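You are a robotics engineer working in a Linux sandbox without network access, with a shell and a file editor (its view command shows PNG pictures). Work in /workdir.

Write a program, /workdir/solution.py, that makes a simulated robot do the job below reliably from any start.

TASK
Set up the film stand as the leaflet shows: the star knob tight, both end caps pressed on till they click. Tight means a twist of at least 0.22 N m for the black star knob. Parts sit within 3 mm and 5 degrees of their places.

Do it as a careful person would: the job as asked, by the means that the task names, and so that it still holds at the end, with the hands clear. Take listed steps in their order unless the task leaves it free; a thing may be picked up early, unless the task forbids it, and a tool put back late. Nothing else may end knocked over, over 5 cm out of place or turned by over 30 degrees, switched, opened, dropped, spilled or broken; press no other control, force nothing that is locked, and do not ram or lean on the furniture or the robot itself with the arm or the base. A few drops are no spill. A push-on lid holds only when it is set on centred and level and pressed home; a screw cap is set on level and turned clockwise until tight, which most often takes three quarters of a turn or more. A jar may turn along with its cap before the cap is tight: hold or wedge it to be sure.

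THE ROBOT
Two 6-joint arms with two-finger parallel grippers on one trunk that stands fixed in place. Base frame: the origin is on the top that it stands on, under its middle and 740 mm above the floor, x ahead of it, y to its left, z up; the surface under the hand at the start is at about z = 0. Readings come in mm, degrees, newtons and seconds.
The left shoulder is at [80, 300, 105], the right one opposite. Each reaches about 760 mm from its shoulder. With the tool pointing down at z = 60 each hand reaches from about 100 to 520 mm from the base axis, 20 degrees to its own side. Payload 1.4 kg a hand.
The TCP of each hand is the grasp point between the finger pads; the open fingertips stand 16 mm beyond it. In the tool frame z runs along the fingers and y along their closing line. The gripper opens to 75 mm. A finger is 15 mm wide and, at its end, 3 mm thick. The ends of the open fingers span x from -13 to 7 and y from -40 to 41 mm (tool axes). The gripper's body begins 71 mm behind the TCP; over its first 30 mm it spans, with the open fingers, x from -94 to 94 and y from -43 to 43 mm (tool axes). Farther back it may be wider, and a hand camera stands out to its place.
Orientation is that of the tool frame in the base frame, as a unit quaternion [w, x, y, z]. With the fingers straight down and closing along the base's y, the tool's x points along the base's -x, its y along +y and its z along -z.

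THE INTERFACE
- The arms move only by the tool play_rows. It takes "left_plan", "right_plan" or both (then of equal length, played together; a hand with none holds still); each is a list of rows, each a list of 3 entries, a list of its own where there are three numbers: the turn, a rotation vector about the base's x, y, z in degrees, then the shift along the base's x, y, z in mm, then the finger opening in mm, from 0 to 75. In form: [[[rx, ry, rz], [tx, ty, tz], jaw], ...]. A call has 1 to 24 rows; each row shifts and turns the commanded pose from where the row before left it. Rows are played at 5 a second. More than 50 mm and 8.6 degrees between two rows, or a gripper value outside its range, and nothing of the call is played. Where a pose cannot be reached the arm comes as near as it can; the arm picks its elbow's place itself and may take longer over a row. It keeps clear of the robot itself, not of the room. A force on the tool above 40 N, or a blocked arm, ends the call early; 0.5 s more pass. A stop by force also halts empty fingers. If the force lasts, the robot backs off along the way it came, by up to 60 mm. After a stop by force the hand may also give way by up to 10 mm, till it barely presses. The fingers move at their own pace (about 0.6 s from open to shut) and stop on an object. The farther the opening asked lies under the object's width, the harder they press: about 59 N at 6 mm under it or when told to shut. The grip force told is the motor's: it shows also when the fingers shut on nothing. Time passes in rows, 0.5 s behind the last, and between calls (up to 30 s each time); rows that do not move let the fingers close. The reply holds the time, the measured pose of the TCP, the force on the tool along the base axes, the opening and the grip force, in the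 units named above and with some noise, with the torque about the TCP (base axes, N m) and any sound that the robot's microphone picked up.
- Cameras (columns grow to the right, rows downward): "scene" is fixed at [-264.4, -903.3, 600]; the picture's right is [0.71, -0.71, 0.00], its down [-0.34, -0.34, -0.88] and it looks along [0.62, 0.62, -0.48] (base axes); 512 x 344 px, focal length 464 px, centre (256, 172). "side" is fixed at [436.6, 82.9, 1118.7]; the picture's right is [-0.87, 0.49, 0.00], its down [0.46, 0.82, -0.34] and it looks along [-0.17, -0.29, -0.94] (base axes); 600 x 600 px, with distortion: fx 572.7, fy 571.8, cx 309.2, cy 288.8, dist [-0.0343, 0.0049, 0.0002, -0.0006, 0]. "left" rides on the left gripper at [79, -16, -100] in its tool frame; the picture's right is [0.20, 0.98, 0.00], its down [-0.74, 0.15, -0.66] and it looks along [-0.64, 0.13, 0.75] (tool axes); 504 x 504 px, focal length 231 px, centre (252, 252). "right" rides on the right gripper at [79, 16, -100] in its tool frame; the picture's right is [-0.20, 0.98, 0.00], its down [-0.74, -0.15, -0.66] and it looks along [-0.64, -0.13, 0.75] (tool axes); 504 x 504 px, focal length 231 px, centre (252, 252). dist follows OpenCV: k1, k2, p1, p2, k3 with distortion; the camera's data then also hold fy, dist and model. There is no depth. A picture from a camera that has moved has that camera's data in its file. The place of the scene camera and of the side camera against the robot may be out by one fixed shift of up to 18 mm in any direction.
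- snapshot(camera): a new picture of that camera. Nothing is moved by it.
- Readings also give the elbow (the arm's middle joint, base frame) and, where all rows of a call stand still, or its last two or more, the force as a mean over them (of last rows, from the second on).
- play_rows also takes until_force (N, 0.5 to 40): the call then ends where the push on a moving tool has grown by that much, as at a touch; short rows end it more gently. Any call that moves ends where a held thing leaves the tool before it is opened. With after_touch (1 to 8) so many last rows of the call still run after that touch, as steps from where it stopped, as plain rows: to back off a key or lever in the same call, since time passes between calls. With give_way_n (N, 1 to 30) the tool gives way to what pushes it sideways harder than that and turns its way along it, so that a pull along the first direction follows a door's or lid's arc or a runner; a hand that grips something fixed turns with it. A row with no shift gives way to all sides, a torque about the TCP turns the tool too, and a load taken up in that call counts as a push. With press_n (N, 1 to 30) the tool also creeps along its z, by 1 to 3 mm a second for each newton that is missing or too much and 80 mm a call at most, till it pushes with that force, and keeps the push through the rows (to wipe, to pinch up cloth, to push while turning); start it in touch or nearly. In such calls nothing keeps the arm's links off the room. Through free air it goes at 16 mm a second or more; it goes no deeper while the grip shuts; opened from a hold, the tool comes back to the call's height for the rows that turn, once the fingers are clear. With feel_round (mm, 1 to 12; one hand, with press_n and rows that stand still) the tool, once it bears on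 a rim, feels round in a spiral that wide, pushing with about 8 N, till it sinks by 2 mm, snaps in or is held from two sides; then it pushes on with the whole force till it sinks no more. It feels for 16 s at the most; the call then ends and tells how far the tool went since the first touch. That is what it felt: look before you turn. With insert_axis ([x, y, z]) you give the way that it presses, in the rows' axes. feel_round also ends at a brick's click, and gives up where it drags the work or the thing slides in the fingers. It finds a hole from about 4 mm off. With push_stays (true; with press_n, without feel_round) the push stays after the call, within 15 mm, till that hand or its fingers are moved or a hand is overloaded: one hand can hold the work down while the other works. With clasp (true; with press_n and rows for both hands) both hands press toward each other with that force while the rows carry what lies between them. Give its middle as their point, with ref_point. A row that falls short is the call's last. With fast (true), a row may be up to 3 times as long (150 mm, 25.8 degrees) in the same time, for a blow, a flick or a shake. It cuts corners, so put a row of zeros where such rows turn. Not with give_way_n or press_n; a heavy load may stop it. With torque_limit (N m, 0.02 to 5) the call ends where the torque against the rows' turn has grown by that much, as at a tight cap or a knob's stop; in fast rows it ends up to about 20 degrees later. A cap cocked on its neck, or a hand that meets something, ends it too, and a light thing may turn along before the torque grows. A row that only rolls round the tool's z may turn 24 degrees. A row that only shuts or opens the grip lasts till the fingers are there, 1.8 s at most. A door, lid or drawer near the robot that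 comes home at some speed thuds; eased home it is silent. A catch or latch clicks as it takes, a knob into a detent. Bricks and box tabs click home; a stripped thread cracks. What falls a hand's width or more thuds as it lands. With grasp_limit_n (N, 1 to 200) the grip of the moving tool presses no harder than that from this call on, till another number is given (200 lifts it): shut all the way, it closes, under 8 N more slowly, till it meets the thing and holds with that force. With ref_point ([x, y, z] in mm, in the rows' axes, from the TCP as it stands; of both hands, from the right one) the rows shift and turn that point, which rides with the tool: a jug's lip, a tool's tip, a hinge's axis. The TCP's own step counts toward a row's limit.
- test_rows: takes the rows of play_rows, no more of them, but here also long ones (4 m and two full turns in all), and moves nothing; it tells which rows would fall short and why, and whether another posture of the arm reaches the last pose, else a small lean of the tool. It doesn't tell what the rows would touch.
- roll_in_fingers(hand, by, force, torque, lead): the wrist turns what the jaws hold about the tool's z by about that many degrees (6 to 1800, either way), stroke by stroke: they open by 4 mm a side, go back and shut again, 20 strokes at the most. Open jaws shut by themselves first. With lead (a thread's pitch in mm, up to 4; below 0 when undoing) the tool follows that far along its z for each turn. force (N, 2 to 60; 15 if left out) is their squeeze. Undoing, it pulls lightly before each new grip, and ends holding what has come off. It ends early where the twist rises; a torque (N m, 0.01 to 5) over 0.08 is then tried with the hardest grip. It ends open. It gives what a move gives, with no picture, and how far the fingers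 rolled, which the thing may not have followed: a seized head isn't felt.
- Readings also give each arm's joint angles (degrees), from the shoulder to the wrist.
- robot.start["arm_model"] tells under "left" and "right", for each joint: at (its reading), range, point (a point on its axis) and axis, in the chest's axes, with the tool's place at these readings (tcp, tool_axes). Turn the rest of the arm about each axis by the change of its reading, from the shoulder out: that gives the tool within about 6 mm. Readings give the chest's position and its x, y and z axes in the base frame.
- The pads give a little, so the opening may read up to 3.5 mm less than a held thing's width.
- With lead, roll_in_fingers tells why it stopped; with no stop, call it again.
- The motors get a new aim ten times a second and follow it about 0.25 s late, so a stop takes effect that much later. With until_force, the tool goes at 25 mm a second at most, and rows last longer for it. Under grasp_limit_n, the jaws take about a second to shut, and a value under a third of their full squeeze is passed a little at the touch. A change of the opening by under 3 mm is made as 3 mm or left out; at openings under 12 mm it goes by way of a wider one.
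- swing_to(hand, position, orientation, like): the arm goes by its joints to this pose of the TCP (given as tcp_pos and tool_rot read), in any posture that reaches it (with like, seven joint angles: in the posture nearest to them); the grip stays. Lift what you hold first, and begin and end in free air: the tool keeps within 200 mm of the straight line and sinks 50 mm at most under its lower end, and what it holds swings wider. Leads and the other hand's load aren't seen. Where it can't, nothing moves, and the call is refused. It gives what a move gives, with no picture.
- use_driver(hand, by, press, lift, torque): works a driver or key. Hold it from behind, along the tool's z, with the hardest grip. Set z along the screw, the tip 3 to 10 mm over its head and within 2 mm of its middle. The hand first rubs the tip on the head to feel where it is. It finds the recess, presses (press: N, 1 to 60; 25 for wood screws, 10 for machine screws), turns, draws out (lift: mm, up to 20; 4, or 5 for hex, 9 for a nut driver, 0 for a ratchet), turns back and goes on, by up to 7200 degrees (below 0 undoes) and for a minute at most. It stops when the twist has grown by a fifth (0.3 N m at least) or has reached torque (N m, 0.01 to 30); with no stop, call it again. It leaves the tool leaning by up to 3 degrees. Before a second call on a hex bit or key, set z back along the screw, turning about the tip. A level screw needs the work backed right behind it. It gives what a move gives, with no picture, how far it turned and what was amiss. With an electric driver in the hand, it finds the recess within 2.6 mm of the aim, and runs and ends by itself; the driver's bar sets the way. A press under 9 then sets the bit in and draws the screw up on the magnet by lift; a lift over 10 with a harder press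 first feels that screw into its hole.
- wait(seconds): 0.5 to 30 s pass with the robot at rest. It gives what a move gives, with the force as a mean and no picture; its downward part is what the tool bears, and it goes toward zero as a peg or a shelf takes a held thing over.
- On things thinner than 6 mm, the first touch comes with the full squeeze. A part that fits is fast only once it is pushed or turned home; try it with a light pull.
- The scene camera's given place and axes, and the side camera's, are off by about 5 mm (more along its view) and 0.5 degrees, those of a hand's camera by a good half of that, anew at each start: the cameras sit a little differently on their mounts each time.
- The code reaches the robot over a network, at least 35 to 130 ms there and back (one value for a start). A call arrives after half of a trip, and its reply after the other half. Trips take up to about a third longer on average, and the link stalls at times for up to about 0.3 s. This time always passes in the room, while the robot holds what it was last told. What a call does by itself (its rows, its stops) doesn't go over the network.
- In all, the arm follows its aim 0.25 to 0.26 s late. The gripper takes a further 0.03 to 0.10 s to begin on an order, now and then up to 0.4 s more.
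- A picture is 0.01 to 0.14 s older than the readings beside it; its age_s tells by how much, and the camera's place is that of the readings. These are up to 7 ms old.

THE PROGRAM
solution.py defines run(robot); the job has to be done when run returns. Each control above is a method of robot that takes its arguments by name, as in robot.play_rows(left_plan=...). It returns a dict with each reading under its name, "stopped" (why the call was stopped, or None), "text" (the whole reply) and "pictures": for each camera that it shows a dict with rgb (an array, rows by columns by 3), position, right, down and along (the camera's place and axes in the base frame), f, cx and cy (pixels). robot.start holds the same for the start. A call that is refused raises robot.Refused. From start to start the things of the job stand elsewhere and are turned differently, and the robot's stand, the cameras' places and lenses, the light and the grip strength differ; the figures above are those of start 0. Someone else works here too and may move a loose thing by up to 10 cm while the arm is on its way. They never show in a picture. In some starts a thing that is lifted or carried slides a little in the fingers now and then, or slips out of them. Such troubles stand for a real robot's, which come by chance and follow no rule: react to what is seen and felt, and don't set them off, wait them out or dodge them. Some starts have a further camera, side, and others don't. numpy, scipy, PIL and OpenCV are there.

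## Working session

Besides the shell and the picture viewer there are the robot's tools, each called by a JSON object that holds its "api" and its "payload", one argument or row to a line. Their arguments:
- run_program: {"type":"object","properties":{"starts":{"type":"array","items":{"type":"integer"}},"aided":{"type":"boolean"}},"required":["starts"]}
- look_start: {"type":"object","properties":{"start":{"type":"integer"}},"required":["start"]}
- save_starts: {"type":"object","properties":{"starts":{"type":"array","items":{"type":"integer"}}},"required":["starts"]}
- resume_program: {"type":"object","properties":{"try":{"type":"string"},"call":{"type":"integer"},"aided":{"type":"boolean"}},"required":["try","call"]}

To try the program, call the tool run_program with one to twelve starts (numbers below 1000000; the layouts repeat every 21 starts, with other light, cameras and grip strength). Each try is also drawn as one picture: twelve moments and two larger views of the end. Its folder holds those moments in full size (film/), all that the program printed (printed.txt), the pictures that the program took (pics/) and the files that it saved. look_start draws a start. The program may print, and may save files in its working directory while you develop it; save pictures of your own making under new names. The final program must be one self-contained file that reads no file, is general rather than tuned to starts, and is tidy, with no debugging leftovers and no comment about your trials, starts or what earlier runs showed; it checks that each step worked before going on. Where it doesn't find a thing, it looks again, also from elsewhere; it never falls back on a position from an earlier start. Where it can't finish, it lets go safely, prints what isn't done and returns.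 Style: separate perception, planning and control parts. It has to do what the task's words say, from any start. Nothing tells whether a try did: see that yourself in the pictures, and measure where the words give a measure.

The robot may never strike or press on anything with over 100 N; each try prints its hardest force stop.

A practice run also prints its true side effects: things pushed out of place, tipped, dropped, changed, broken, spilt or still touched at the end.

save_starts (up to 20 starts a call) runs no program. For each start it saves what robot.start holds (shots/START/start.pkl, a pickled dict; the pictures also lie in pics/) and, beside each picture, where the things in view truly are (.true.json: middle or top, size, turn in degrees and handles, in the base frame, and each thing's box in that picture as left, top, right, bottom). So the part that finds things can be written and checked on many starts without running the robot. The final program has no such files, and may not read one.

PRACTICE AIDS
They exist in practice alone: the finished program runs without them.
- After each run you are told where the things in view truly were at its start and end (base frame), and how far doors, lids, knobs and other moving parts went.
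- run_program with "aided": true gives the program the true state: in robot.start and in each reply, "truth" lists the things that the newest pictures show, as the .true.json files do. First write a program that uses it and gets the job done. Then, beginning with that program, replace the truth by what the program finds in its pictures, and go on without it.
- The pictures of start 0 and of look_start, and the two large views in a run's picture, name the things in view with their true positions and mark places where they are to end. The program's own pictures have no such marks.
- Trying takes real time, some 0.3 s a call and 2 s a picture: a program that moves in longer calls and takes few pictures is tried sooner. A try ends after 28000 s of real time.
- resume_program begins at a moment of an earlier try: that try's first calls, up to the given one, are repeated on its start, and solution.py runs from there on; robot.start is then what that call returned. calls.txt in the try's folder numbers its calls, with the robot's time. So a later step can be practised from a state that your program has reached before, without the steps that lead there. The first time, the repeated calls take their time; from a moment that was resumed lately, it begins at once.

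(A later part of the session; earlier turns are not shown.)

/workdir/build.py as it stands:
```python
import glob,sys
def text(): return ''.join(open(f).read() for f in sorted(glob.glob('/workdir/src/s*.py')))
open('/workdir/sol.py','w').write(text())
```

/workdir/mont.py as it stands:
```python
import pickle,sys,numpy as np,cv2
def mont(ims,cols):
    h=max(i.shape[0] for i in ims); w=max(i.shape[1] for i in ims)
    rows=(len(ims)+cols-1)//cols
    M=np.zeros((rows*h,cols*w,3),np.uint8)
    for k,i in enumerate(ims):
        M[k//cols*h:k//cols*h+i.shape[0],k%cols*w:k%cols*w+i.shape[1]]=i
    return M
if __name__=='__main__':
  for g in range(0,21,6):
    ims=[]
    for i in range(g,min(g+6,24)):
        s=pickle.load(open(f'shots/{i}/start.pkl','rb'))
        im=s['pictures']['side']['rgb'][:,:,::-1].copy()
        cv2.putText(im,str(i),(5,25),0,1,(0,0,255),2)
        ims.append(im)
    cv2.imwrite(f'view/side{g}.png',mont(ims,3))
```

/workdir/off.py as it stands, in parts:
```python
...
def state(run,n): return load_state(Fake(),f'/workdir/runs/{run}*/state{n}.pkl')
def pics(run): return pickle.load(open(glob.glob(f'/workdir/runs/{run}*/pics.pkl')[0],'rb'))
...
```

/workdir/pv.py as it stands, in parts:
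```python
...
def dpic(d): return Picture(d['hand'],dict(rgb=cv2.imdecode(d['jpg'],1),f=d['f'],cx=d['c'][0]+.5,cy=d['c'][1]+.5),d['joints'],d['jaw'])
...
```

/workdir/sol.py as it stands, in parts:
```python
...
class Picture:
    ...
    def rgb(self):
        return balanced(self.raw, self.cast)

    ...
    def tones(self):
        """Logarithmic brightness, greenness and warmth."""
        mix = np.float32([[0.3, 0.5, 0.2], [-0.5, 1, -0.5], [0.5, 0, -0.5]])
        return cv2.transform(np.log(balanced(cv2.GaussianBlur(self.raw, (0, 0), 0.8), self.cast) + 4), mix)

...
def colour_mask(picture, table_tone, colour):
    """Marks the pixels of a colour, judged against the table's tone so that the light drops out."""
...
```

```bash
cd /workdir && cat hooks.py x1.py mk.sh ed.py off.py pv.py lg3.sh
```

```text
# ---- development hooks
import pickle as _pk, time as _t, traceback as _tb
np.set_printoptions(suppress=True, precision=2, linewidth=200)
_F = None; _PICS = []; _R = {}
def L(*a):
    print(f"[{_R.get('n',0)} {_R.get('t',0):.0f}s]", *a, file=_F, flush=True)
class _Robot:
    def __init__(s, r): s.r, s.start, s.Refused = r, r.start, r.Refused; _R['n'] = 0
    def __getattr__(s, n):
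        def f(**k):
            r = getattr(s.r, n)(**k); _R['n'] += 1; _R['t'] = r.get('time_s', _R.get('t', 0))
            if 'truth' in r: _R['truth'] = r['truth']
            if n == 'play_rows':
                h = 'left' if 'left_plan' in k else 'right'; rows = k[h + '_plan']
                odd = [l[:150] for l in r['text'].split('\n') if not l.startswith(('time_s', 'left_', 'right_', 'chest', 'truth')) and 'joints allow' not in l]
                o = {a: b for a, b in k.items() if 'plan' not in a and a != 'insert_axis'}
                if odd or o or _R.get('v'): L('ODD' if odd else '  ', h[0], len(rows), np.sum([x[1] for x in rows], 0).round(1), o, r[h + '_tcp_pos'], 'F', r[h + '_ft_force'], 'M', r[h + '_moment'], 'w', r[h + '_gripper_width'], odd)
            return r
        return f
def _wrap(cls, name, after):
    old = getattr(cls, name)
    def f(self, *a, **k):
        r = old(self, *a, **k); after(self, r, *a, **k); return r
    setattr(cls, name, f)
def _keep(tag, picture, view, thing_kind, pose, fit=None):
    same = next((d['jpg'] for d in _PICS[-14:] if d['id'] == id(picture) and (d['joints'] == picture.joints).all()), None)
    _PICS.append(dict(n=_R.get('n', 0), id=id(picture), tag=tag, hand=picture.hand, jpg=cv2.imencode('.png', picture.rgb.clip(0, 255).round().astype(np.uint8))[1] if same is None else same, f=picture.focal, c=picture.centre, joints=picture.joints, jaw=picture.jaw, camera=view, kind=thing_kind.name, pose=pose))
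def _obs(S, r, p, t, *a, **k):
    _keep('obs', p, S.calibration.camera(p), t.kind, r.pose if r else t.pose, r)
    if S.wall: L('obs', t.kind.name, r and f's{r.support:.2f} sh{r.share:.2f} {r.pose[:3, 3].round(1)}', t.place.round(1))
_wrap(Scene, 'observe', _obs)
def _sl(S, r, p, kind, pose):
    T = S.calibration.tool(p.hand, p.joints); _keep('load', p, S.calibration.camera(p), kind, r.pose if r else T @ pose)
    if r: L('load', kind.name, f's{r.support:.2f} sh{r.share:.2f}', 'shift', difference(inverse(T) @ r.pose, pose).round(1), 'at', apply(inverse(S.stand.pose), r.pose[:3, 3]))
    else: L('load NOT SEEN')
_wrap(Scene, 'see_load', _sl)
def _ck(S, r, p, t, cov, h=0):
    if cov[2, 2] > 4:
        _keep('check', p, S.calibration.camera(p), t.kind, r.pose if r else t.pose); L('seat', h, t.kind.name, r and f's{r.support:.2f} sh{r.share:.2f} n{r.count} {(r.pose[:3, 3] - t.place).round(1)}')
    elif r and r.share > .7 and (r.support < .5 or norm(r.pose[:3, 3] - t.place) > 4):
        _keep('review', p, S.calibration.camera(p), t.kind, r.pose); L('review', t.kind.name, f's{r.support:.2f} tint{r.tint:.2f} {(r.pose[:3, 3] - t.place).round(1)}')
_wrap(Scene, 'check', _ck)
_wrap(Scene, 'lose', lambda S, r, t, w: L('LOSE', t.kind.name, w))
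def _fp(S, r, fresh, *a, **k):
    L('parts', len(S.things), [k.name for k in S.missing()], *(f'| {t.kind.name} {t.middle.round()} a{t.angle:.0f}{"!" * bool(t.askew)} q{t.quality:.2f} {_tr(t)}' for t in r if len(r) < 5))
    for t in r[:2]:
        for p in fresh[-2:]: _keep('found', p, S.calibration.camera(p), t.kind, t.pose)
def _tr(t):
    x = true_of(t.kind, t.middle); return f"TRUE {x['centre']} a{x['tilt']}" if x else ''
_wrap(Scene, 'find_parts', _fp)
def _la(J, r, *a):
    if r: _keep('look', r, J.calibration.camera(r), STAND, J.scene.stand.pose); L('look', r.hand, r.joints.round())
_wrap(Job, 'look', _la)
_oi = Job.inspect
def _insp(J, t): save_state(J, 'inspect', kind=t.kind.name, index=J.scene.things.index(t)); _oi(J, t); save_state(J, 'inspected', truth=true_of(t.kind, t.middle), kind=t.kind.name)
Job.inspect = _insp
_wrap(Planner, 'next_transfer', lambda P, r, t, s=None: L('PLAN', r and f'{r.thing.kind.name} {r.thing.place} {r.hand} tilt {angle_between(r.place.pose[:3, 2], -UP):.0f} cost {r.cost:.1f} lift {r.place.away[2]:.0f}/{r.seat.rise:.0f} back {norm(r.pick.away[:2]):.0f} skew {r.grip.skew} from {r.thing.angle:.0f}deg/tool {angle_between(r.pick.pose[:3, 2], -UP):.0f}' + ('' if r.seat is s else f' PARK {r.seat.pose[:3, 3]} at {angle_between(r.seat.pose[:3, 2], UP):.0f}deg')))
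_wrap(Arm, 'grip', lambda A, r, jaw, **k: jaw == 0 and L('grip', A.width))
_wrap(Job, 'sunk', lambda J, r, a, s, seated: L('sunk', round(r, 1), difference(a.tool, seated)[:2]))
_si = Setback.__init__
Setback.__init__ = lambda s, *a: (_si(s, *a), L('SETBACK', *a))[0]
_KN = {k.name: k for k in LOOSE_KINDS + (STAND, LEAFLET)}
def save_state(J, tag, **extra):
    S = J.scene; C = S.calibration
    T = [S.stand, S.leaflet] + S.things + [a.load.thing for a in J.arms.values() if a.load]
    T += [t for t in C.things if t not in T]
    d = dict(T=[(t.kind.name, t.pose, t.quality, t.fitted, t.stay, t.askew) for t in T], n=len(S.things), tracked=[T.index(t) for t in C.things], cov=C.cov, errors=C.errors, traces=S.traces,
             casts={h: a.cast for h, a in J.arms.items()}, tones=S.tones, wall=S.wall, bare=np.packbits(S.bare), arms={h: (a.mount, a.jaw, a.load and (T.index(a.load.thing), a.load.pose, a.load.width), a.reading, a.width, {k: a.lens[k] for k in ('f', 'cx', 'cy')}) for h, a in J.arms.items()}, extra=extra)
    _pk.dump(d, open(f"state{_R['n']}.pkl", 'wb')); L('STATE', tag)
def load_state(robot, path, n=None):
    import glob; d = _pk.load(open(glob.glob(path)[0], 'rb')); init = Arm.__init__
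    def fake(a, robot, hand, cal):
        a.robot, a.hand, a.calibration, a.clicked = robot, hand, cal, False; a.mount, a.jaw, a.load, a.reading, a.width, a.lens = d['arms'][hand]
        a.cast = d.get('casts', {}).get(hand, 1.0); a.lens['rgb'] = np.zeros((504, 504, 3), np.uint8); a.joints = solve_joints(hand, a.reading)
        if robot.start and 'left_tcp_pos' in robot.start: a.read(robot.start)
    Arm.__init__ = fake; J = Job(robot); Arm.__init__ = init; S = J.scene; C = S.calibration
    T = [Thing(_KN[n], *x) for n, *x in d['T']]; S.stand, S.leaflet, S.things = T[0], T[1], T[2:2 + d['n']]
    C.things, C.cov, C.errors = [T[i] for i in d['tracked']], d['cov'], d['errors']; S.tones, S.wall, S.traces = d['tones'], d['wall'], d['traces']
    if len(C.errors['left']) == 15:
        C.errors = {h: np.insert(e, [9] * 3, 0) for h, e in C.errors.items()}; at = [9] * 3 + [24] * 3; C.cov = np.insert(np.insert(C.cov, at, 0, 0), at, 0, 1)
    S.cells = np.stack(np.meshgrid(np.arange(-150, 950, 5.0), np.arange(-900, 900, 5.0), [0.0], indexing="ij"), -1)[:, :, 0]
    S.bare = np.unpackbits(d['bare'])[:S.cells[..., 0].size].reshape(S.cells.shape[:2]).astype(bool)
    for a in J.arms.values():
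        if a.load: a.load = Load(T[a.load[0]], a.load[1], a.width)
    J.planner.choose_rests()
    _R['n'] = n or int(path.split('state')[-1][:-4])
    return J, d['extra']
def go_on(robot, path):
    J, _ = load_state(robot, path); k = sum(t.fitted for t in J.scene.things)
    for step in STEPS[k:]: J.insist(step)
    J.withdraw()
_wrap(Job, 'survey', lambda J, r: save_state(J, 'survey'))
_wrap(Job, 'fit', lambda J, r, s: save_state(J, 'fitted ' + s.kind.name))
_wrap(Job, 'take', lambda J, r, w: save_state(J, 'taken ' + w.thing.kind.name))
_wrap(Job, 'recover', lambda J, r: save_state(J, 'recovered'))
_run = run
def run(robot):
    global _F
    _F = open('log.txt', 'w'); t = _t.time(); _PICS.clear()
    try: _run(_Robot(robot))
    except Exception: L(_tb.format_exc()); print(_tb.format_exc()[-150:])
    _pk.dump(_PICS, open('pics.pkl', 'wb')); L('real', _t.time() - t); _F.close()
# ---- deliberate drops for testing the recovery
_rng = np.random.default_rng(1)
def inject(choose):
    """choose(kind) -> fraction of the carry at which to open the fingers, or None"""
    send, above = Arm.send, Job.carry
    def go_above(J, arm, option):
        _R['drop'] = choose(arm.load.thing.kind)
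        _R['goal'] = (shift(option.away) @ option.pose)[:3, 3]
        try: above(J, arm, option)
        finally: _R['drop'] = None
    def f(arm, rows, **o):
        if _R.get('drop') and arm.load:
            at = arm.tool[:3, 3] + np.cumsum([r[1] for r in rows], 0); near = np.flatnonzero(norm((at - _R['goal'])[:, :2]) < _R['drop'])
            if len(near):
                k = min(max(near[0] - 1, 0), 17); _R['drop'] = None; L('DROP', arm.load.thing.kind.name, at[k].round())
                rows = rows[:k] + [[a, b, min(75, arm.width + 22)] for a, b, _ in (rows[k:] + [[[0, 0, 0], [0, 0, 0], 0]] * 3)[:3]] + [[[0, 0, 0], [0, 0, 0], 0]] * 4
        send(arm, rows, **o)
    Arm.send, Job.carry = f, go_above
def true_of(kind, where):
    T = [t for t in _R.get('truth') or [] if t['name'] == kind.name]
    return min(T, key=lambda t: norm(np.subtract(t['centre'], where)[:2]), default=None)
_seen = {}
def _choose(kind):
    n = _seen[kind] = _seen.get(kind, 0) + 1
    if n in ((1, 3) if kind.count == 2 else (1,)) and _rng.random() < 0.75:
        return float(_rng.choice([40, 70, 110, 160, 900]))
_run0 = run
def run(robot):
    global _rng
    _seen.clear(); _rng = np.random.default_rng(int(abs(robot.start['left_tcp_pos'][0] * 1000 + robot.start['right_tcp_pos'][2] * 10)))
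    if not _R.get('injected'): inject(_choose); _R['injected'] = 1
    _run0(robot)
cd /workdir; python build.py; cat sol.py $1 hooks.py > solution.py; python -c "import solution"
def sub(path, a, b):
    path='/workdir/src/'+{'1':'s1_geometry','2':'s2_models','3':'s3_vision','4':'s4_scene','5':'s5_planning','6':'s6_control','7':'s7_task','h':'../hooks'}[path]+'.py'
    s=open(path).read(); assert s.count(a)==1, (path,s.count(a),a); open(path,'w').write(s.replace(a,b))
def between(path, a, b, new):
    p='/workdir/src/'+{'1':'s1_geometry','2':'s2_models','3':'s3_vision','4':'s4_scene','5':'s5_planning','6':'s6_control','7':'s7_task','h':'../hooks'}[path]+'.py'
    s=open(p).read(); assert s.count(a)==1,(s.count(a),a); i=s.index(a); j=len(s) if b is None else s.index(b,i+1); open(p,'w').write(s[:i]+new+s[j:])
# offline helpers with hooks: load states and pictures
import build, sys, glob, pickle, io
src=open('/workdir/sol.py').read()+open('/workdir/hooks.py').read()
exec(compile(src,'sol+hooks','exec'),globals())
_F=sys.stdout
from mont import mont
class Fake: start=None; Refused=Exception
def state(run,n): return load_state(Fake(),f'/workdir/runs/{run}*/state{n}.pkl')
def pics(run): return pickle.load(open(glob.glob(f'/workdir/runs/{run}*/pics.pkl')[0],'rb'))
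def pic(run,n):
    d=next(d for d in pics(run) if d['n']==n)
    return Picture(d['hand'],dict(rgb=cv2.imdecode(d['jpg'],1),f=d['f'],cx=d['c'][0]+.5,cy=d['c'][1]+.5),d['joints'],d['jaw'])
def draw(view,items,pad=14,size=600,whole=False):
    os_=[Outline(view,s,p,most=300) for s,p in items]; px=np.vstack([o.pixels for o in os_])
    if len(px)==0 or whole: lo,hi=np.zeros(2,int),np.array([503,503])
    else: lo=np.maximum(px.min(0)-pad,0).astype(int); hi=np.minimum(px.max(0)+pad,503).astype(int)
    k=size/max(hi-lo)
    c=cv2.resize((255*(view.picture.rgb[lo[1]:hi[1],lo[0]:hi[0],::-1]/255.)**.75).astype(np.uint8),None,fx=k,fy=k,interpolation=cv2.INTER_CUBIC)
    for o in os_:
        for p,ou in zip(o.pixels,o.outer): cv2.circle(c,tuple((((p-lo+.5)*k-.5)*16).astype(int).tolist()),14,(255,0,255) if ou else (255,255,0),-1,cv2.LINE_AA,4)
    return c
KN=_KN
# python pv.py RUN size n[tagletter][w] ...   (w = whole picture)
from off import *
KN={k.name:k for k in LOOSE_KINDS+(STAND,)}
def dpic(d): return Picture(d['hand'],dict(rgb=cv2.imdecode(d['jpg'],1),f=d['f'],cx=d['c'][0]+.5,cy=d['c'][1]+.5),d['joints'],d['jaw'])
def dview(d):
    p=dpic(d); tool=d['camera']@inverse(CAMERA_MOUNT[d['hand']])
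    return View(p,d['camera'],vec(.155,.02),[(fingers(round(d['jaw'])),tool,1.5),(palm(round(d['jaw'])),tool,2)])
if __name__=='__main__':
    ims=[]; size=int(sys.argv[2]); last=None
    for a in sys.argv[3:]:
        run=sys.argv[1]
        if ':' in a: run,a=a.split(':')
        if run!=last: P=pics(run); last=run
        w=a.endswith('w'); a=a.rstrip('w')
        ds=[d for d in P if a in (f"{d['n']}",f"{d['n']}{d['tag'][0]}")]
        for d in ds[-1:]:
            im=draw(dview(d),[(KN[d['kind']].shape,d['pose'])],size=size,whole=w,pad=25); cv2.putText(im,f"{d['n']}",(2,12),0,.45,(0,0,255),1); ims.append(im)
    cv2.imwrite('view/a.png',mont(ims,max(1,1500//size)))
bash /workdir/lg.sh $1 ${2:-170} | grep "DROP\|parts 1[0-9] \[.*|\|PARK\|PLAN None\|SETB\|ODD\|Error\|real" | grep -v "slipped out\|left the tool\|heard: thud'\]\|snap\|click" | sed 's/white guide //; s/steel pressure //; s/ core plug//; s/ brake disc//; s/black star //; s/black film //; s/green end //; s/parts 1[0-9] //; s/ cost//; s/ lift [0-9]*\/[0-9]*//; s/ back 0//; s/ skew 0[.0]*//; s/  */ /g; s/\.0,/,/g;s/\.0\]/]/g'
```

```bash
cd /workdir && python build.py && cp sol.py solution.py && cp -r src src_v3 && python -c "import solution" && wc solution.py
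```

```text
  2228  12885 109710 solution.py
```

{"api": "run_program", "payload": {
  "starts": [107,110]
}}

```text
start 107: the program ran to its end; ended at 695 s after 398 calls; force stops 0; side effects: none; picture: runs/042_start107/film.png
truly, at the start (base frame, mm): cork brake disc middle [432.0, 309.0, 5.0], turned -12.0 degrees; red core plug middle [381.0, 420.0, 15.0], turned 63.0 degrees; black film roll middle [669.0, 431.0, 30.0], turned -75.0 degrees; yellow core plug middle [286.0, 287.0, 15.0], turned -15.0 degrees; steel pressure ring middle [481.0, 558.0, 5.0], turned -4.0 degrees; white guide roller middle [123.0, -3.0, 38.0], turned -147.0 degrees; white guide roller middle [384.0, 134.0, 50.0], turned 15.0 degrees; tie bar middle [139.0, 118.0, 5.0], turned 74.0 degrees; black star knob middle [52.0, -89.0, 12.0], turned 53.0 degrees; green end cap middle [356.0, -150.0, 8.0], turned -95.0 degrees; green end cap middle [289.0, -156.0, 8.0], turned -44.0 degrees; roller holder middle [237.0, -74.0, 20.0], turned -135.0 degrees; leaflet middle [560.0, 0.0, 133.0], turned -130.0 degrees
truly, at the end (base frame, mm): cork brake disc middle [403.0, 163.0, 17.0], turned -31.0 degrees; red core plug middle [402.0, 163.0, 37.0], turned 26.0 degrees; black film roll middle [402.0, 163.0, 62.0], turned -106.0 degrees; yellow core plug middle [403.0, 163.0, 87.0], turned -31.0 degrees; steel pressure ring middle [402.0, 163.0, 107.0], turned -56.0 degrees; white guide roller middle [325.0, 57.0, 50.0], turned -93.0 degrees; white guide roller middle [329.0, 117.0, 50.0], turned 62.0 degrees; tie bar middle [327.0, 86.0, 92.0], turned 88.0 degrees; black star knob middle [403.0, 163.0, 124.0], turned 71.0 degrees; green end cap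 middle [325.0, 57.0, 106.0], turned 160.0 degrees; green end cap middle [329.0, 117.0, 106.0], turned -20.0 degrees; roller holder middle [237.0, -74.0, 20.0], turned -135.0 degrees

start 110: the program ran to its end; ended at 782 s after 420 calls; force stops 0; side effects: none; picture: runs/042_start110/film.png
truly, at the start (base frame, mm): cork brake disc middle [468.0, 545.0, 5.0], turned 72.0 degrees; red core plug middle [351.0, 404.0, 15.0], turned -163.0 degrees; black film roll middle [628.0, 198.0, 30.0], turned 57.0 degrees; yellow core plug middle [545.0, 239.0, 15.0], turned -125.0 degrees; steel pressure ring middle [530.0, 378.0, 5.0], turned -134.0 degrees; white guide roller middle [390.0, 258.0, 50.0], turned 56.0 degrees; white guide roller middle [124.0, -74.0, 38.0], turned 151.0 degrees; tie bar middle [241.0, 322.0, 5.0], turned 52.0 degrees; black star knob middle [157.0, 73.0, 12.0], turned -25.0 degrees; green end cap middle [322.0, 312.0, 8.0], turned -131.0 degrees; green end cap middle [220.0, 90.0, 8.0], turned 166.0 degrees; leaflet middle [435.0, -23.0, 133.0], turned -133.0 degrees; roller holder middle [237.0, -4.0, 20.0], turned -135.0 degrees
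truly, at the end (base frame, mm): cork brake disc middle [403.0, 233.0, 17.0], turned 27.0 degrees; red core plug middle [403.0, 233.0, 37.0], turned 175.0 degrees; black film roll middle [403.0, 232.0, 62.0], turned 63.0 degrees; yellow core plug middle [402.0, 233.0, 87.0], turned -92.0 degrees; steel pressure ring middle [402.0, 233.0, 107.0], turned -162.0 degrees; white guide roller middle [325.0, 127.0, 50.0], turned 82.0 degrees; white guide roller middle [329.0, 187.0, 50.0], turned -163.0 degrees; tie bar middle [327.0, 157.0, 92.0], turned -93.0 degrees; black star knob middle [403.0, 233.0, 124.0], turned -12.0 degrees; green end cap middle [329.0, 187.0, 106.0], turned -168.0 degrees; green end cap middle [325.0, 127.0, 106.0], turned -169.0 degrees; leaflet middle [435.0, -23.0, 133.0], turned -133.0 degrees; roller holder middle [237.0, -4.0, 20.0], turned -135.0 degrees
Setback: the black film roll can't be taken as planned.
Setback: the green end cap slipped out of the fingers.
```

```bash
cd /workdir && cat lg.sh; bash lg3.sh 041_start69 190 | tail -42; echo; bash lg3.sh 041_start63 190 | tail -32
```

```text
cut -c1-${2:-200} $(ls -d /workdir/runs/$1*/ | head -1)log.txt | grep -v "^  *File\|^    [a-z~^]\|^  *[~^]"
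[350 779s] PLAN yellow [198.2 19.58 13.68] left tilt 24 4.5 from 61deg/tool 37 PARK [270. 0. 0.] at 0deg
[395 845s] DROP ring [320. 134. 89.]
[401 856s] [] | ring [327. 149. 5.] a0 q0.84 TRUE [325, 148, 5] a0
[407 870s] [] | ring [599. 411. 16.] a90 q0.53 TRUE [325, 148, 5] a0
[407 870s] PLAN ring [595.38 414.05 16. ] left tilt 25 7.2 from 90deg/tool 42 PARK [368.96 98.39 6.12] at 23deg
[410 880s] SETBACK the ring is not where it was
[422 910s] [] | ring [327. 148. 5.] a0 q0.73 TRUE [325, 148, 5] a0
[436 947s] [] | ring [ 27. 366. 20.] a80! q0.60 TRUE [325, 148, 5] a0
[436 947s] PLAN None
[436 947s] PLAN None
[436 947s] SETBACK there is no way to bring the ring to its place
[442 993s] [] | ring [ 26. 366. 20.] a78! q0.59 TRUE [325, 148, 5] a0
[442 993s] PLAN None
[442 993s] PLAN None
[442 993s] SETBACK there is no way to bring the ring to its place
[448 1039s] [] | ring [ 27. 366. 20.] a79! q0.63 TRUE [325, 148, 5] a0
[448 1039s] PLAN None
[448 1039s] PLAN None
[448 1039s] SETBACK there is no way to bring the ring to its place
[454 1085s] [] | ring [ 25. 257. 20.] a78! q0.55 TRUE [325, 148, 5] a0
[454 1085s] PLAN None
[454 1085s] PLAN None
[454 1085s] SETBACK there is no way to bring the ring to its place
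[460 1137s] [] | ring [ 27. 366. 20.] a78! q0.62 TRUE [325, 148, 5] a0
[460 1137s] PLAN None
[460 1137s] PLAN None
[460 1137s] SETBACK there is no way to bring the ring to its place
[463 1174s] [] | ring [ 54. 401. 19.] a76! q0.56 TRUE [325, 148, 5] a0
[463 1174s] PLAN None
[463 1174s] PLAN ring [ 53.52 405.39 17.92] left tilt 48 17.9 from 76deg/tool 37 PARK [368.96 98.39 6.12] at 23deg
[464 1208s] ODD l 20 [ 33.5 -124.7 -231.1] {} [54, 416, 80.3] F [-0.4, 0, 1.5] M [-0.03, -0.05, 0] w 49.2 ["left hand out of reach, approached as far as the arm can: row 19 (row 19:
[465 1208s] SETBACK the ring is not where it was
[466 1210s] ODD l 3 [ 0.3 -0.1 21.9] {'until_force': 15} [54.5, 415.9, 95.7] F [0.2, 0.8, -1.4] M [0.01, -0.03, 0.02] w 49.2 ['left hand out of reach, approached as far as the arm can: row 2
[468 1215s] [] | ring [ 40. 401. 20.] a77! q0.60 TRUE [325, 148, 5] a0
[468 1215s] PLAN None
[468 1215s] PLAN None
[468 1215s] SETBACK there is no way to bring the ring to its place
[470 1250s] [] | ring [ 97. 380. 20.] a71! q0.52 TRUE [325, 148, 5] a0
[470 1250s] PLAN None
[470 1250s] PLAN None
[470 1250s] SETBACK there is no way to bring the ring to its place
[472 1285s] real 1402.642528295517

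[123 195s] [] | yellow [110. 30. 15.] a0 q0.71 TRUE [108, 34, 15] a0
[128 207s] [] | yellow [107. 30. 15.] a0 q0.83 TRUE [108, 34, 15] a0
[163 256s] [] | ring [425. 40. 5.] a0 q0.82 TRUE [423, 40, 5] a0
[169 269s] [] | ring [426. 38. 5.] a0 q0.59 TRUE [423, 40, 5] a0
[209 324s] ODD r 5 [0.1 0. 9. ] {'until_force': 8} [371.1, -198.8, 145] F [-1, 1.1, -0.9] M [-0.15, -0.67, -0.02] w 40.5 ["stopped in row 4 (right hand): the force on the tool changed b
[273 507s] ODD r 17 [-1.9 5.5 2.5] {'torque_limit': 0.2} [370.4, -202.5, 135.6] F [-1.5, 0.2, 0.3] M [-0.2, 0.19, -0.05] w 40.8 ['stopped in row 3 (right hand): the torque grew by the amou
[309 567s] ODD r 17 [-3.2 4.8 -0.7] {'torque_limit': 0.2} [370.4, -199.9, 138.1] F [-3.7, -0.9, -0.2] M [0.02, -0.14, -0.1] w 40.5 ['stopped in row 4 (right hand): the torque grew by the am
[327 589s] DROP roller [ 409. -271. 187.]
[339 616s] [] | roller [ 474. -253. 11.] a90 q0.81 TRUE [471, -250, 11] a90
[343 629s] [] | roller [ 473. -250. 11.] a90 q0.85 TRUE [471, -250, 11] a90
[365 676s] PLAN None
[365 676s] PLAN roller [ 437.7 -261.86 11. ] right tilt 6 17.6 from 90deg/tool 6 PARK [244.31 24.86 11. ] at 90deg
[386 740s] [] | roller [-36. 326. 38.] a0 q0.66 TRUE [208, 44, 11] a90
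[386 740s] PLAN None
[386 740s] PLAN None
[386 740s] SETBACK there is no way to bring the roller to its place
[402 828s] [] | roller [211. 44. 11.] a90 q0.74 TRUE [208, 44, 11] a90
[408 844s] [] | roller [-30. 323. 38.] a0 q0.64 TRUE [208, 44, 11] a90
[408 844s] PLAN None
[408 844s] PLAN None
[408 844s] SETBACK there is no way to bring the roller to its place
[423 922s] [] | roller [212. 44. 11.] a90 q0.76 TRUE [208, 44, 11] a90
[429 939s] [] | roller [209. 41. 11.] a90 q0.58 TRUE [208, 44, 11] a90
[429 939s] PLAN roller [224.34 75.73 11. ] left tilt 53 13.5 from 90deg/tool 37 PARK [370. 100. 0.] at 0deg
[453 980s] DROP roller [445. -64. 174.]
[458 992s] [] | roller [447. -41. 38.] a0 q0.66 TRUE [445, -42, 38] a0
[466 1014s] [] | roller [ 251. -202. 24.] a79! q0.68 TRUE [350, -286, 50] a0
[474 1037s] [] | roller [457. -36. 38.] a0 q0.59 TRUE [445, -42, 38] a0
[503 1081s] DROP tie bar [ 248. -187. 160.]
[510 1097s] [] | tie bar [ 243. -206. 5.] a0 q0.82 TRUE [244, -201, 5] a0
[516 1113s] [] | tie bar [ 245. -204. 5.] a0 q0.60 TRUE [244, -201, 5] a0
[585 1206s] real 1355.9456024169922
```

```bash
cd /workdir && python -W ignore pv.py 041_start69 370 401f 404lw 407lw 433lw 436lw 041_start63:383lw 386lw 405lw 408lw 463lw 466lw 426lw 2>&1 | tail -3; bash lg.sh 041_start69 150 | grep "^\[\(39[5-9]\|40[0-9]\|42[0-9]\|43[0-6]\) " | head -50
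```

```text
[395 845s] load steel pressure ring s0.89 sh0.78 shift [-1.6 -0.1  0.9  0.2 -0.8 -0.1] at [-45.87 405.93  46.21]
[395 845s] STATE taken steel pressure ring
[395 845s] DROP steel pressure ring [320. 134.  89.]
[397 850s] SETBACK the steel pressure ring slipped out of the fingers
[397 850s] LOSE steel pressure ring [305.54 109.44 133.49]
[399 854s]    r 6 [ 0.6 -0.7 40.1] {'until_force': 15} [302.1, 116.4, 183.8] F [-2.5, -3.8, -1.8] M [0.0, -0.01, 0.01] w 15.0 []
[399 854s] STATE recovered
[401 856s] look right [54. 21. 60. 70. -0. 60.]
[401 856s] parts 12 [] | steel pressure ring [327. 149.   5.] a0 q0.84 TRUE [325.0, 148.0, 5.0] a0
[401 856s] STATE inspect
[404 864s] look left [-34. -18. 139.  19.   3. -15.]
[407 870s] look right [62. 29. 86. 23. -2. 17.]
[407 870s] parts 12 [] | steel pressure ring [599. 411.  16.] a90 q0.53 TRUE [325.0, 148.0, 5.0] a0
[407 870s] STATE inspected
[407 870s] PLAN steel pressure ring [595.38 414.05  16.  ] left tilt 25 cost 7.2 lift 30/30 back 0 skew 0.0 from 90deg/tool 42 PARK [368.96  98.39   6
[422 910s] look right [ 55.  -0.  81.  75.   0. -61.]
[422 910s] parts 12 [] | steel pressure ring [327. 148.   5.] a0 q0.73 TRUE [325.0, 148.0, 5.0] a0
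[422 910s] STATE inspect
[425 915s] look left [-34. -18. 140.  18.   3. -14.]
[428 922s] look right [62. 29. 86. 23. -2. 18.]
[428 922s] parts 11 ['steel pressure ring']
[428 922s] STATE inspected
[431 931s] look left [-90.  19.  61.  70.   0. 108.]
[431 931s] parts 11 ['steel pressure ring']
[433 939s] look left [17.  0. 80. 74.  1. 61.]
[433 939s] parts 11 ['steel pressure ring']
[436 947s] look right [  89.   19.   61.   70.    0. -107.]
[436 947s] parts 12 [] | steel pressure ring [ 27. 366.  20.] a80! q0.60 TRUE [325.0, 148.0, 5.0] a0
[436 947s] STATE inspect
[436 947s] STATE inspected
[436 947s] PLAN None
[436 947s] PLAN None
[436 947s] LOSE steel pressure ring [ 22.25 366.55  18.7 ]
[436 947s] SETBACK there is no way to bring the steel pressure ring to its place
[436 947s] STATE recovered
```

View /workdir/view/a.png

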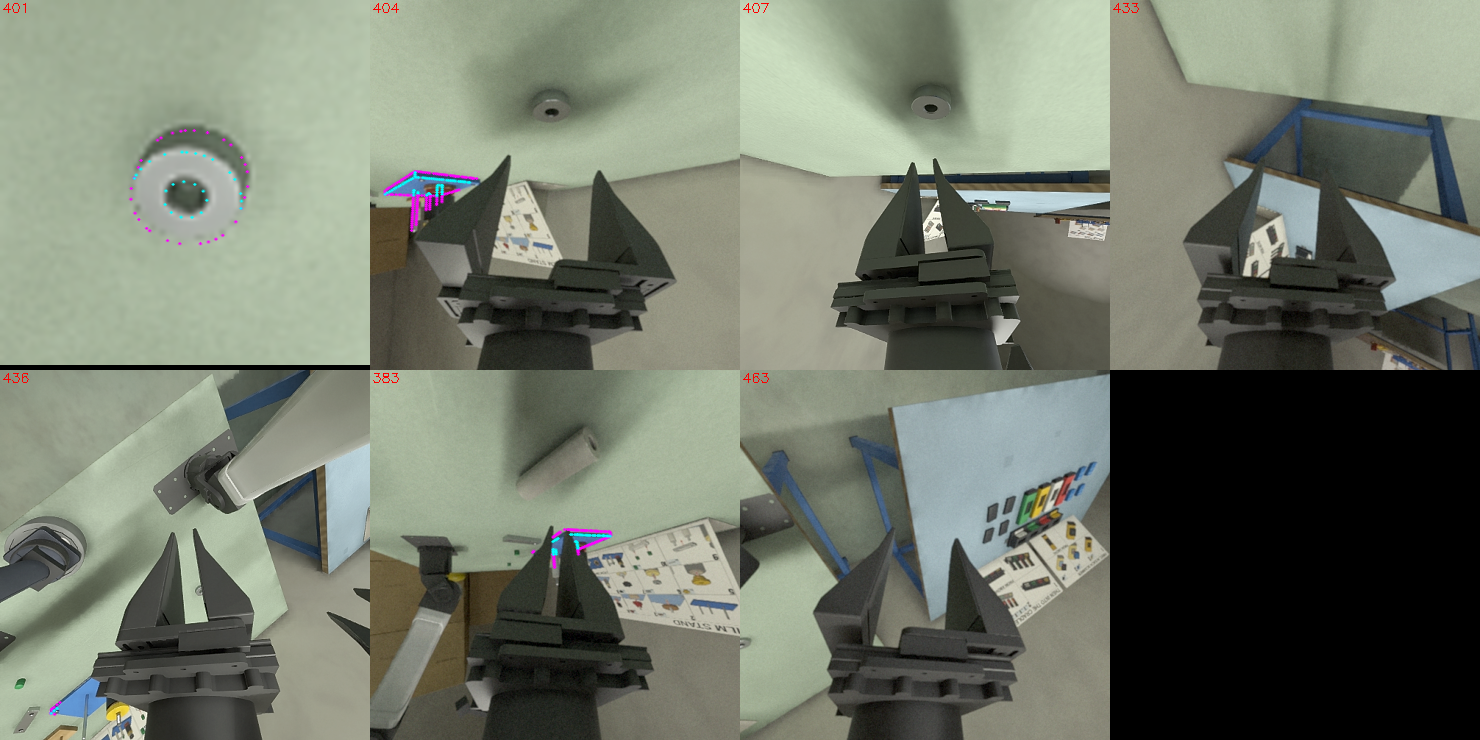

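```bash
cd /workdir && cat > t50.py <<'E'
from off import *
from pv import dpic
ims=[]
for run,sn,ns in (('041_start69',401,(404,407)),('041_start63',None,(383,386,426,429,166,169,513,516))):
    P=pics(run)
    import glob as g
    J,ex=state(run,sn or 386); S=J.scene
    for n in ns:
        ds=[d for d in P if d['n']==n]
        if not ds: print('no',n); continue
        p=dpic(ds[0]); tone=S.tones[p.hand]
        level, green, warm = np.moveaxis(p.tones - np.float32([0, *tone]), -1, 0)
        like=(np.abs(green) < 0.05) & (np.abs(warm) < 0.09)
        light=level-np.percentile(level[like],70)
        m=colour_mask(p,tone,'pale')
        def g8(a,lo,hi): return cv2.cvtColor(np.uint8(np.clip((a-lo)/(hi-lo),0,1)*255),cv2.COLOR_GRAY2BGR)[40:220,150:370]
        ims+= [np.vstack([p.rgb.clip(0,255).astype(np.uint8)[40:220,150:370,::-1],g8(light,-2,0.5),g8(green,-0.2,0.1),g8(m,0,1),g8(like*1.,0,1)])]
cv2.imwrite('view/a.png',np.hstack(ims[:7]))
E
python -W ignore t50.py | tail
```

```text
(no output)
```

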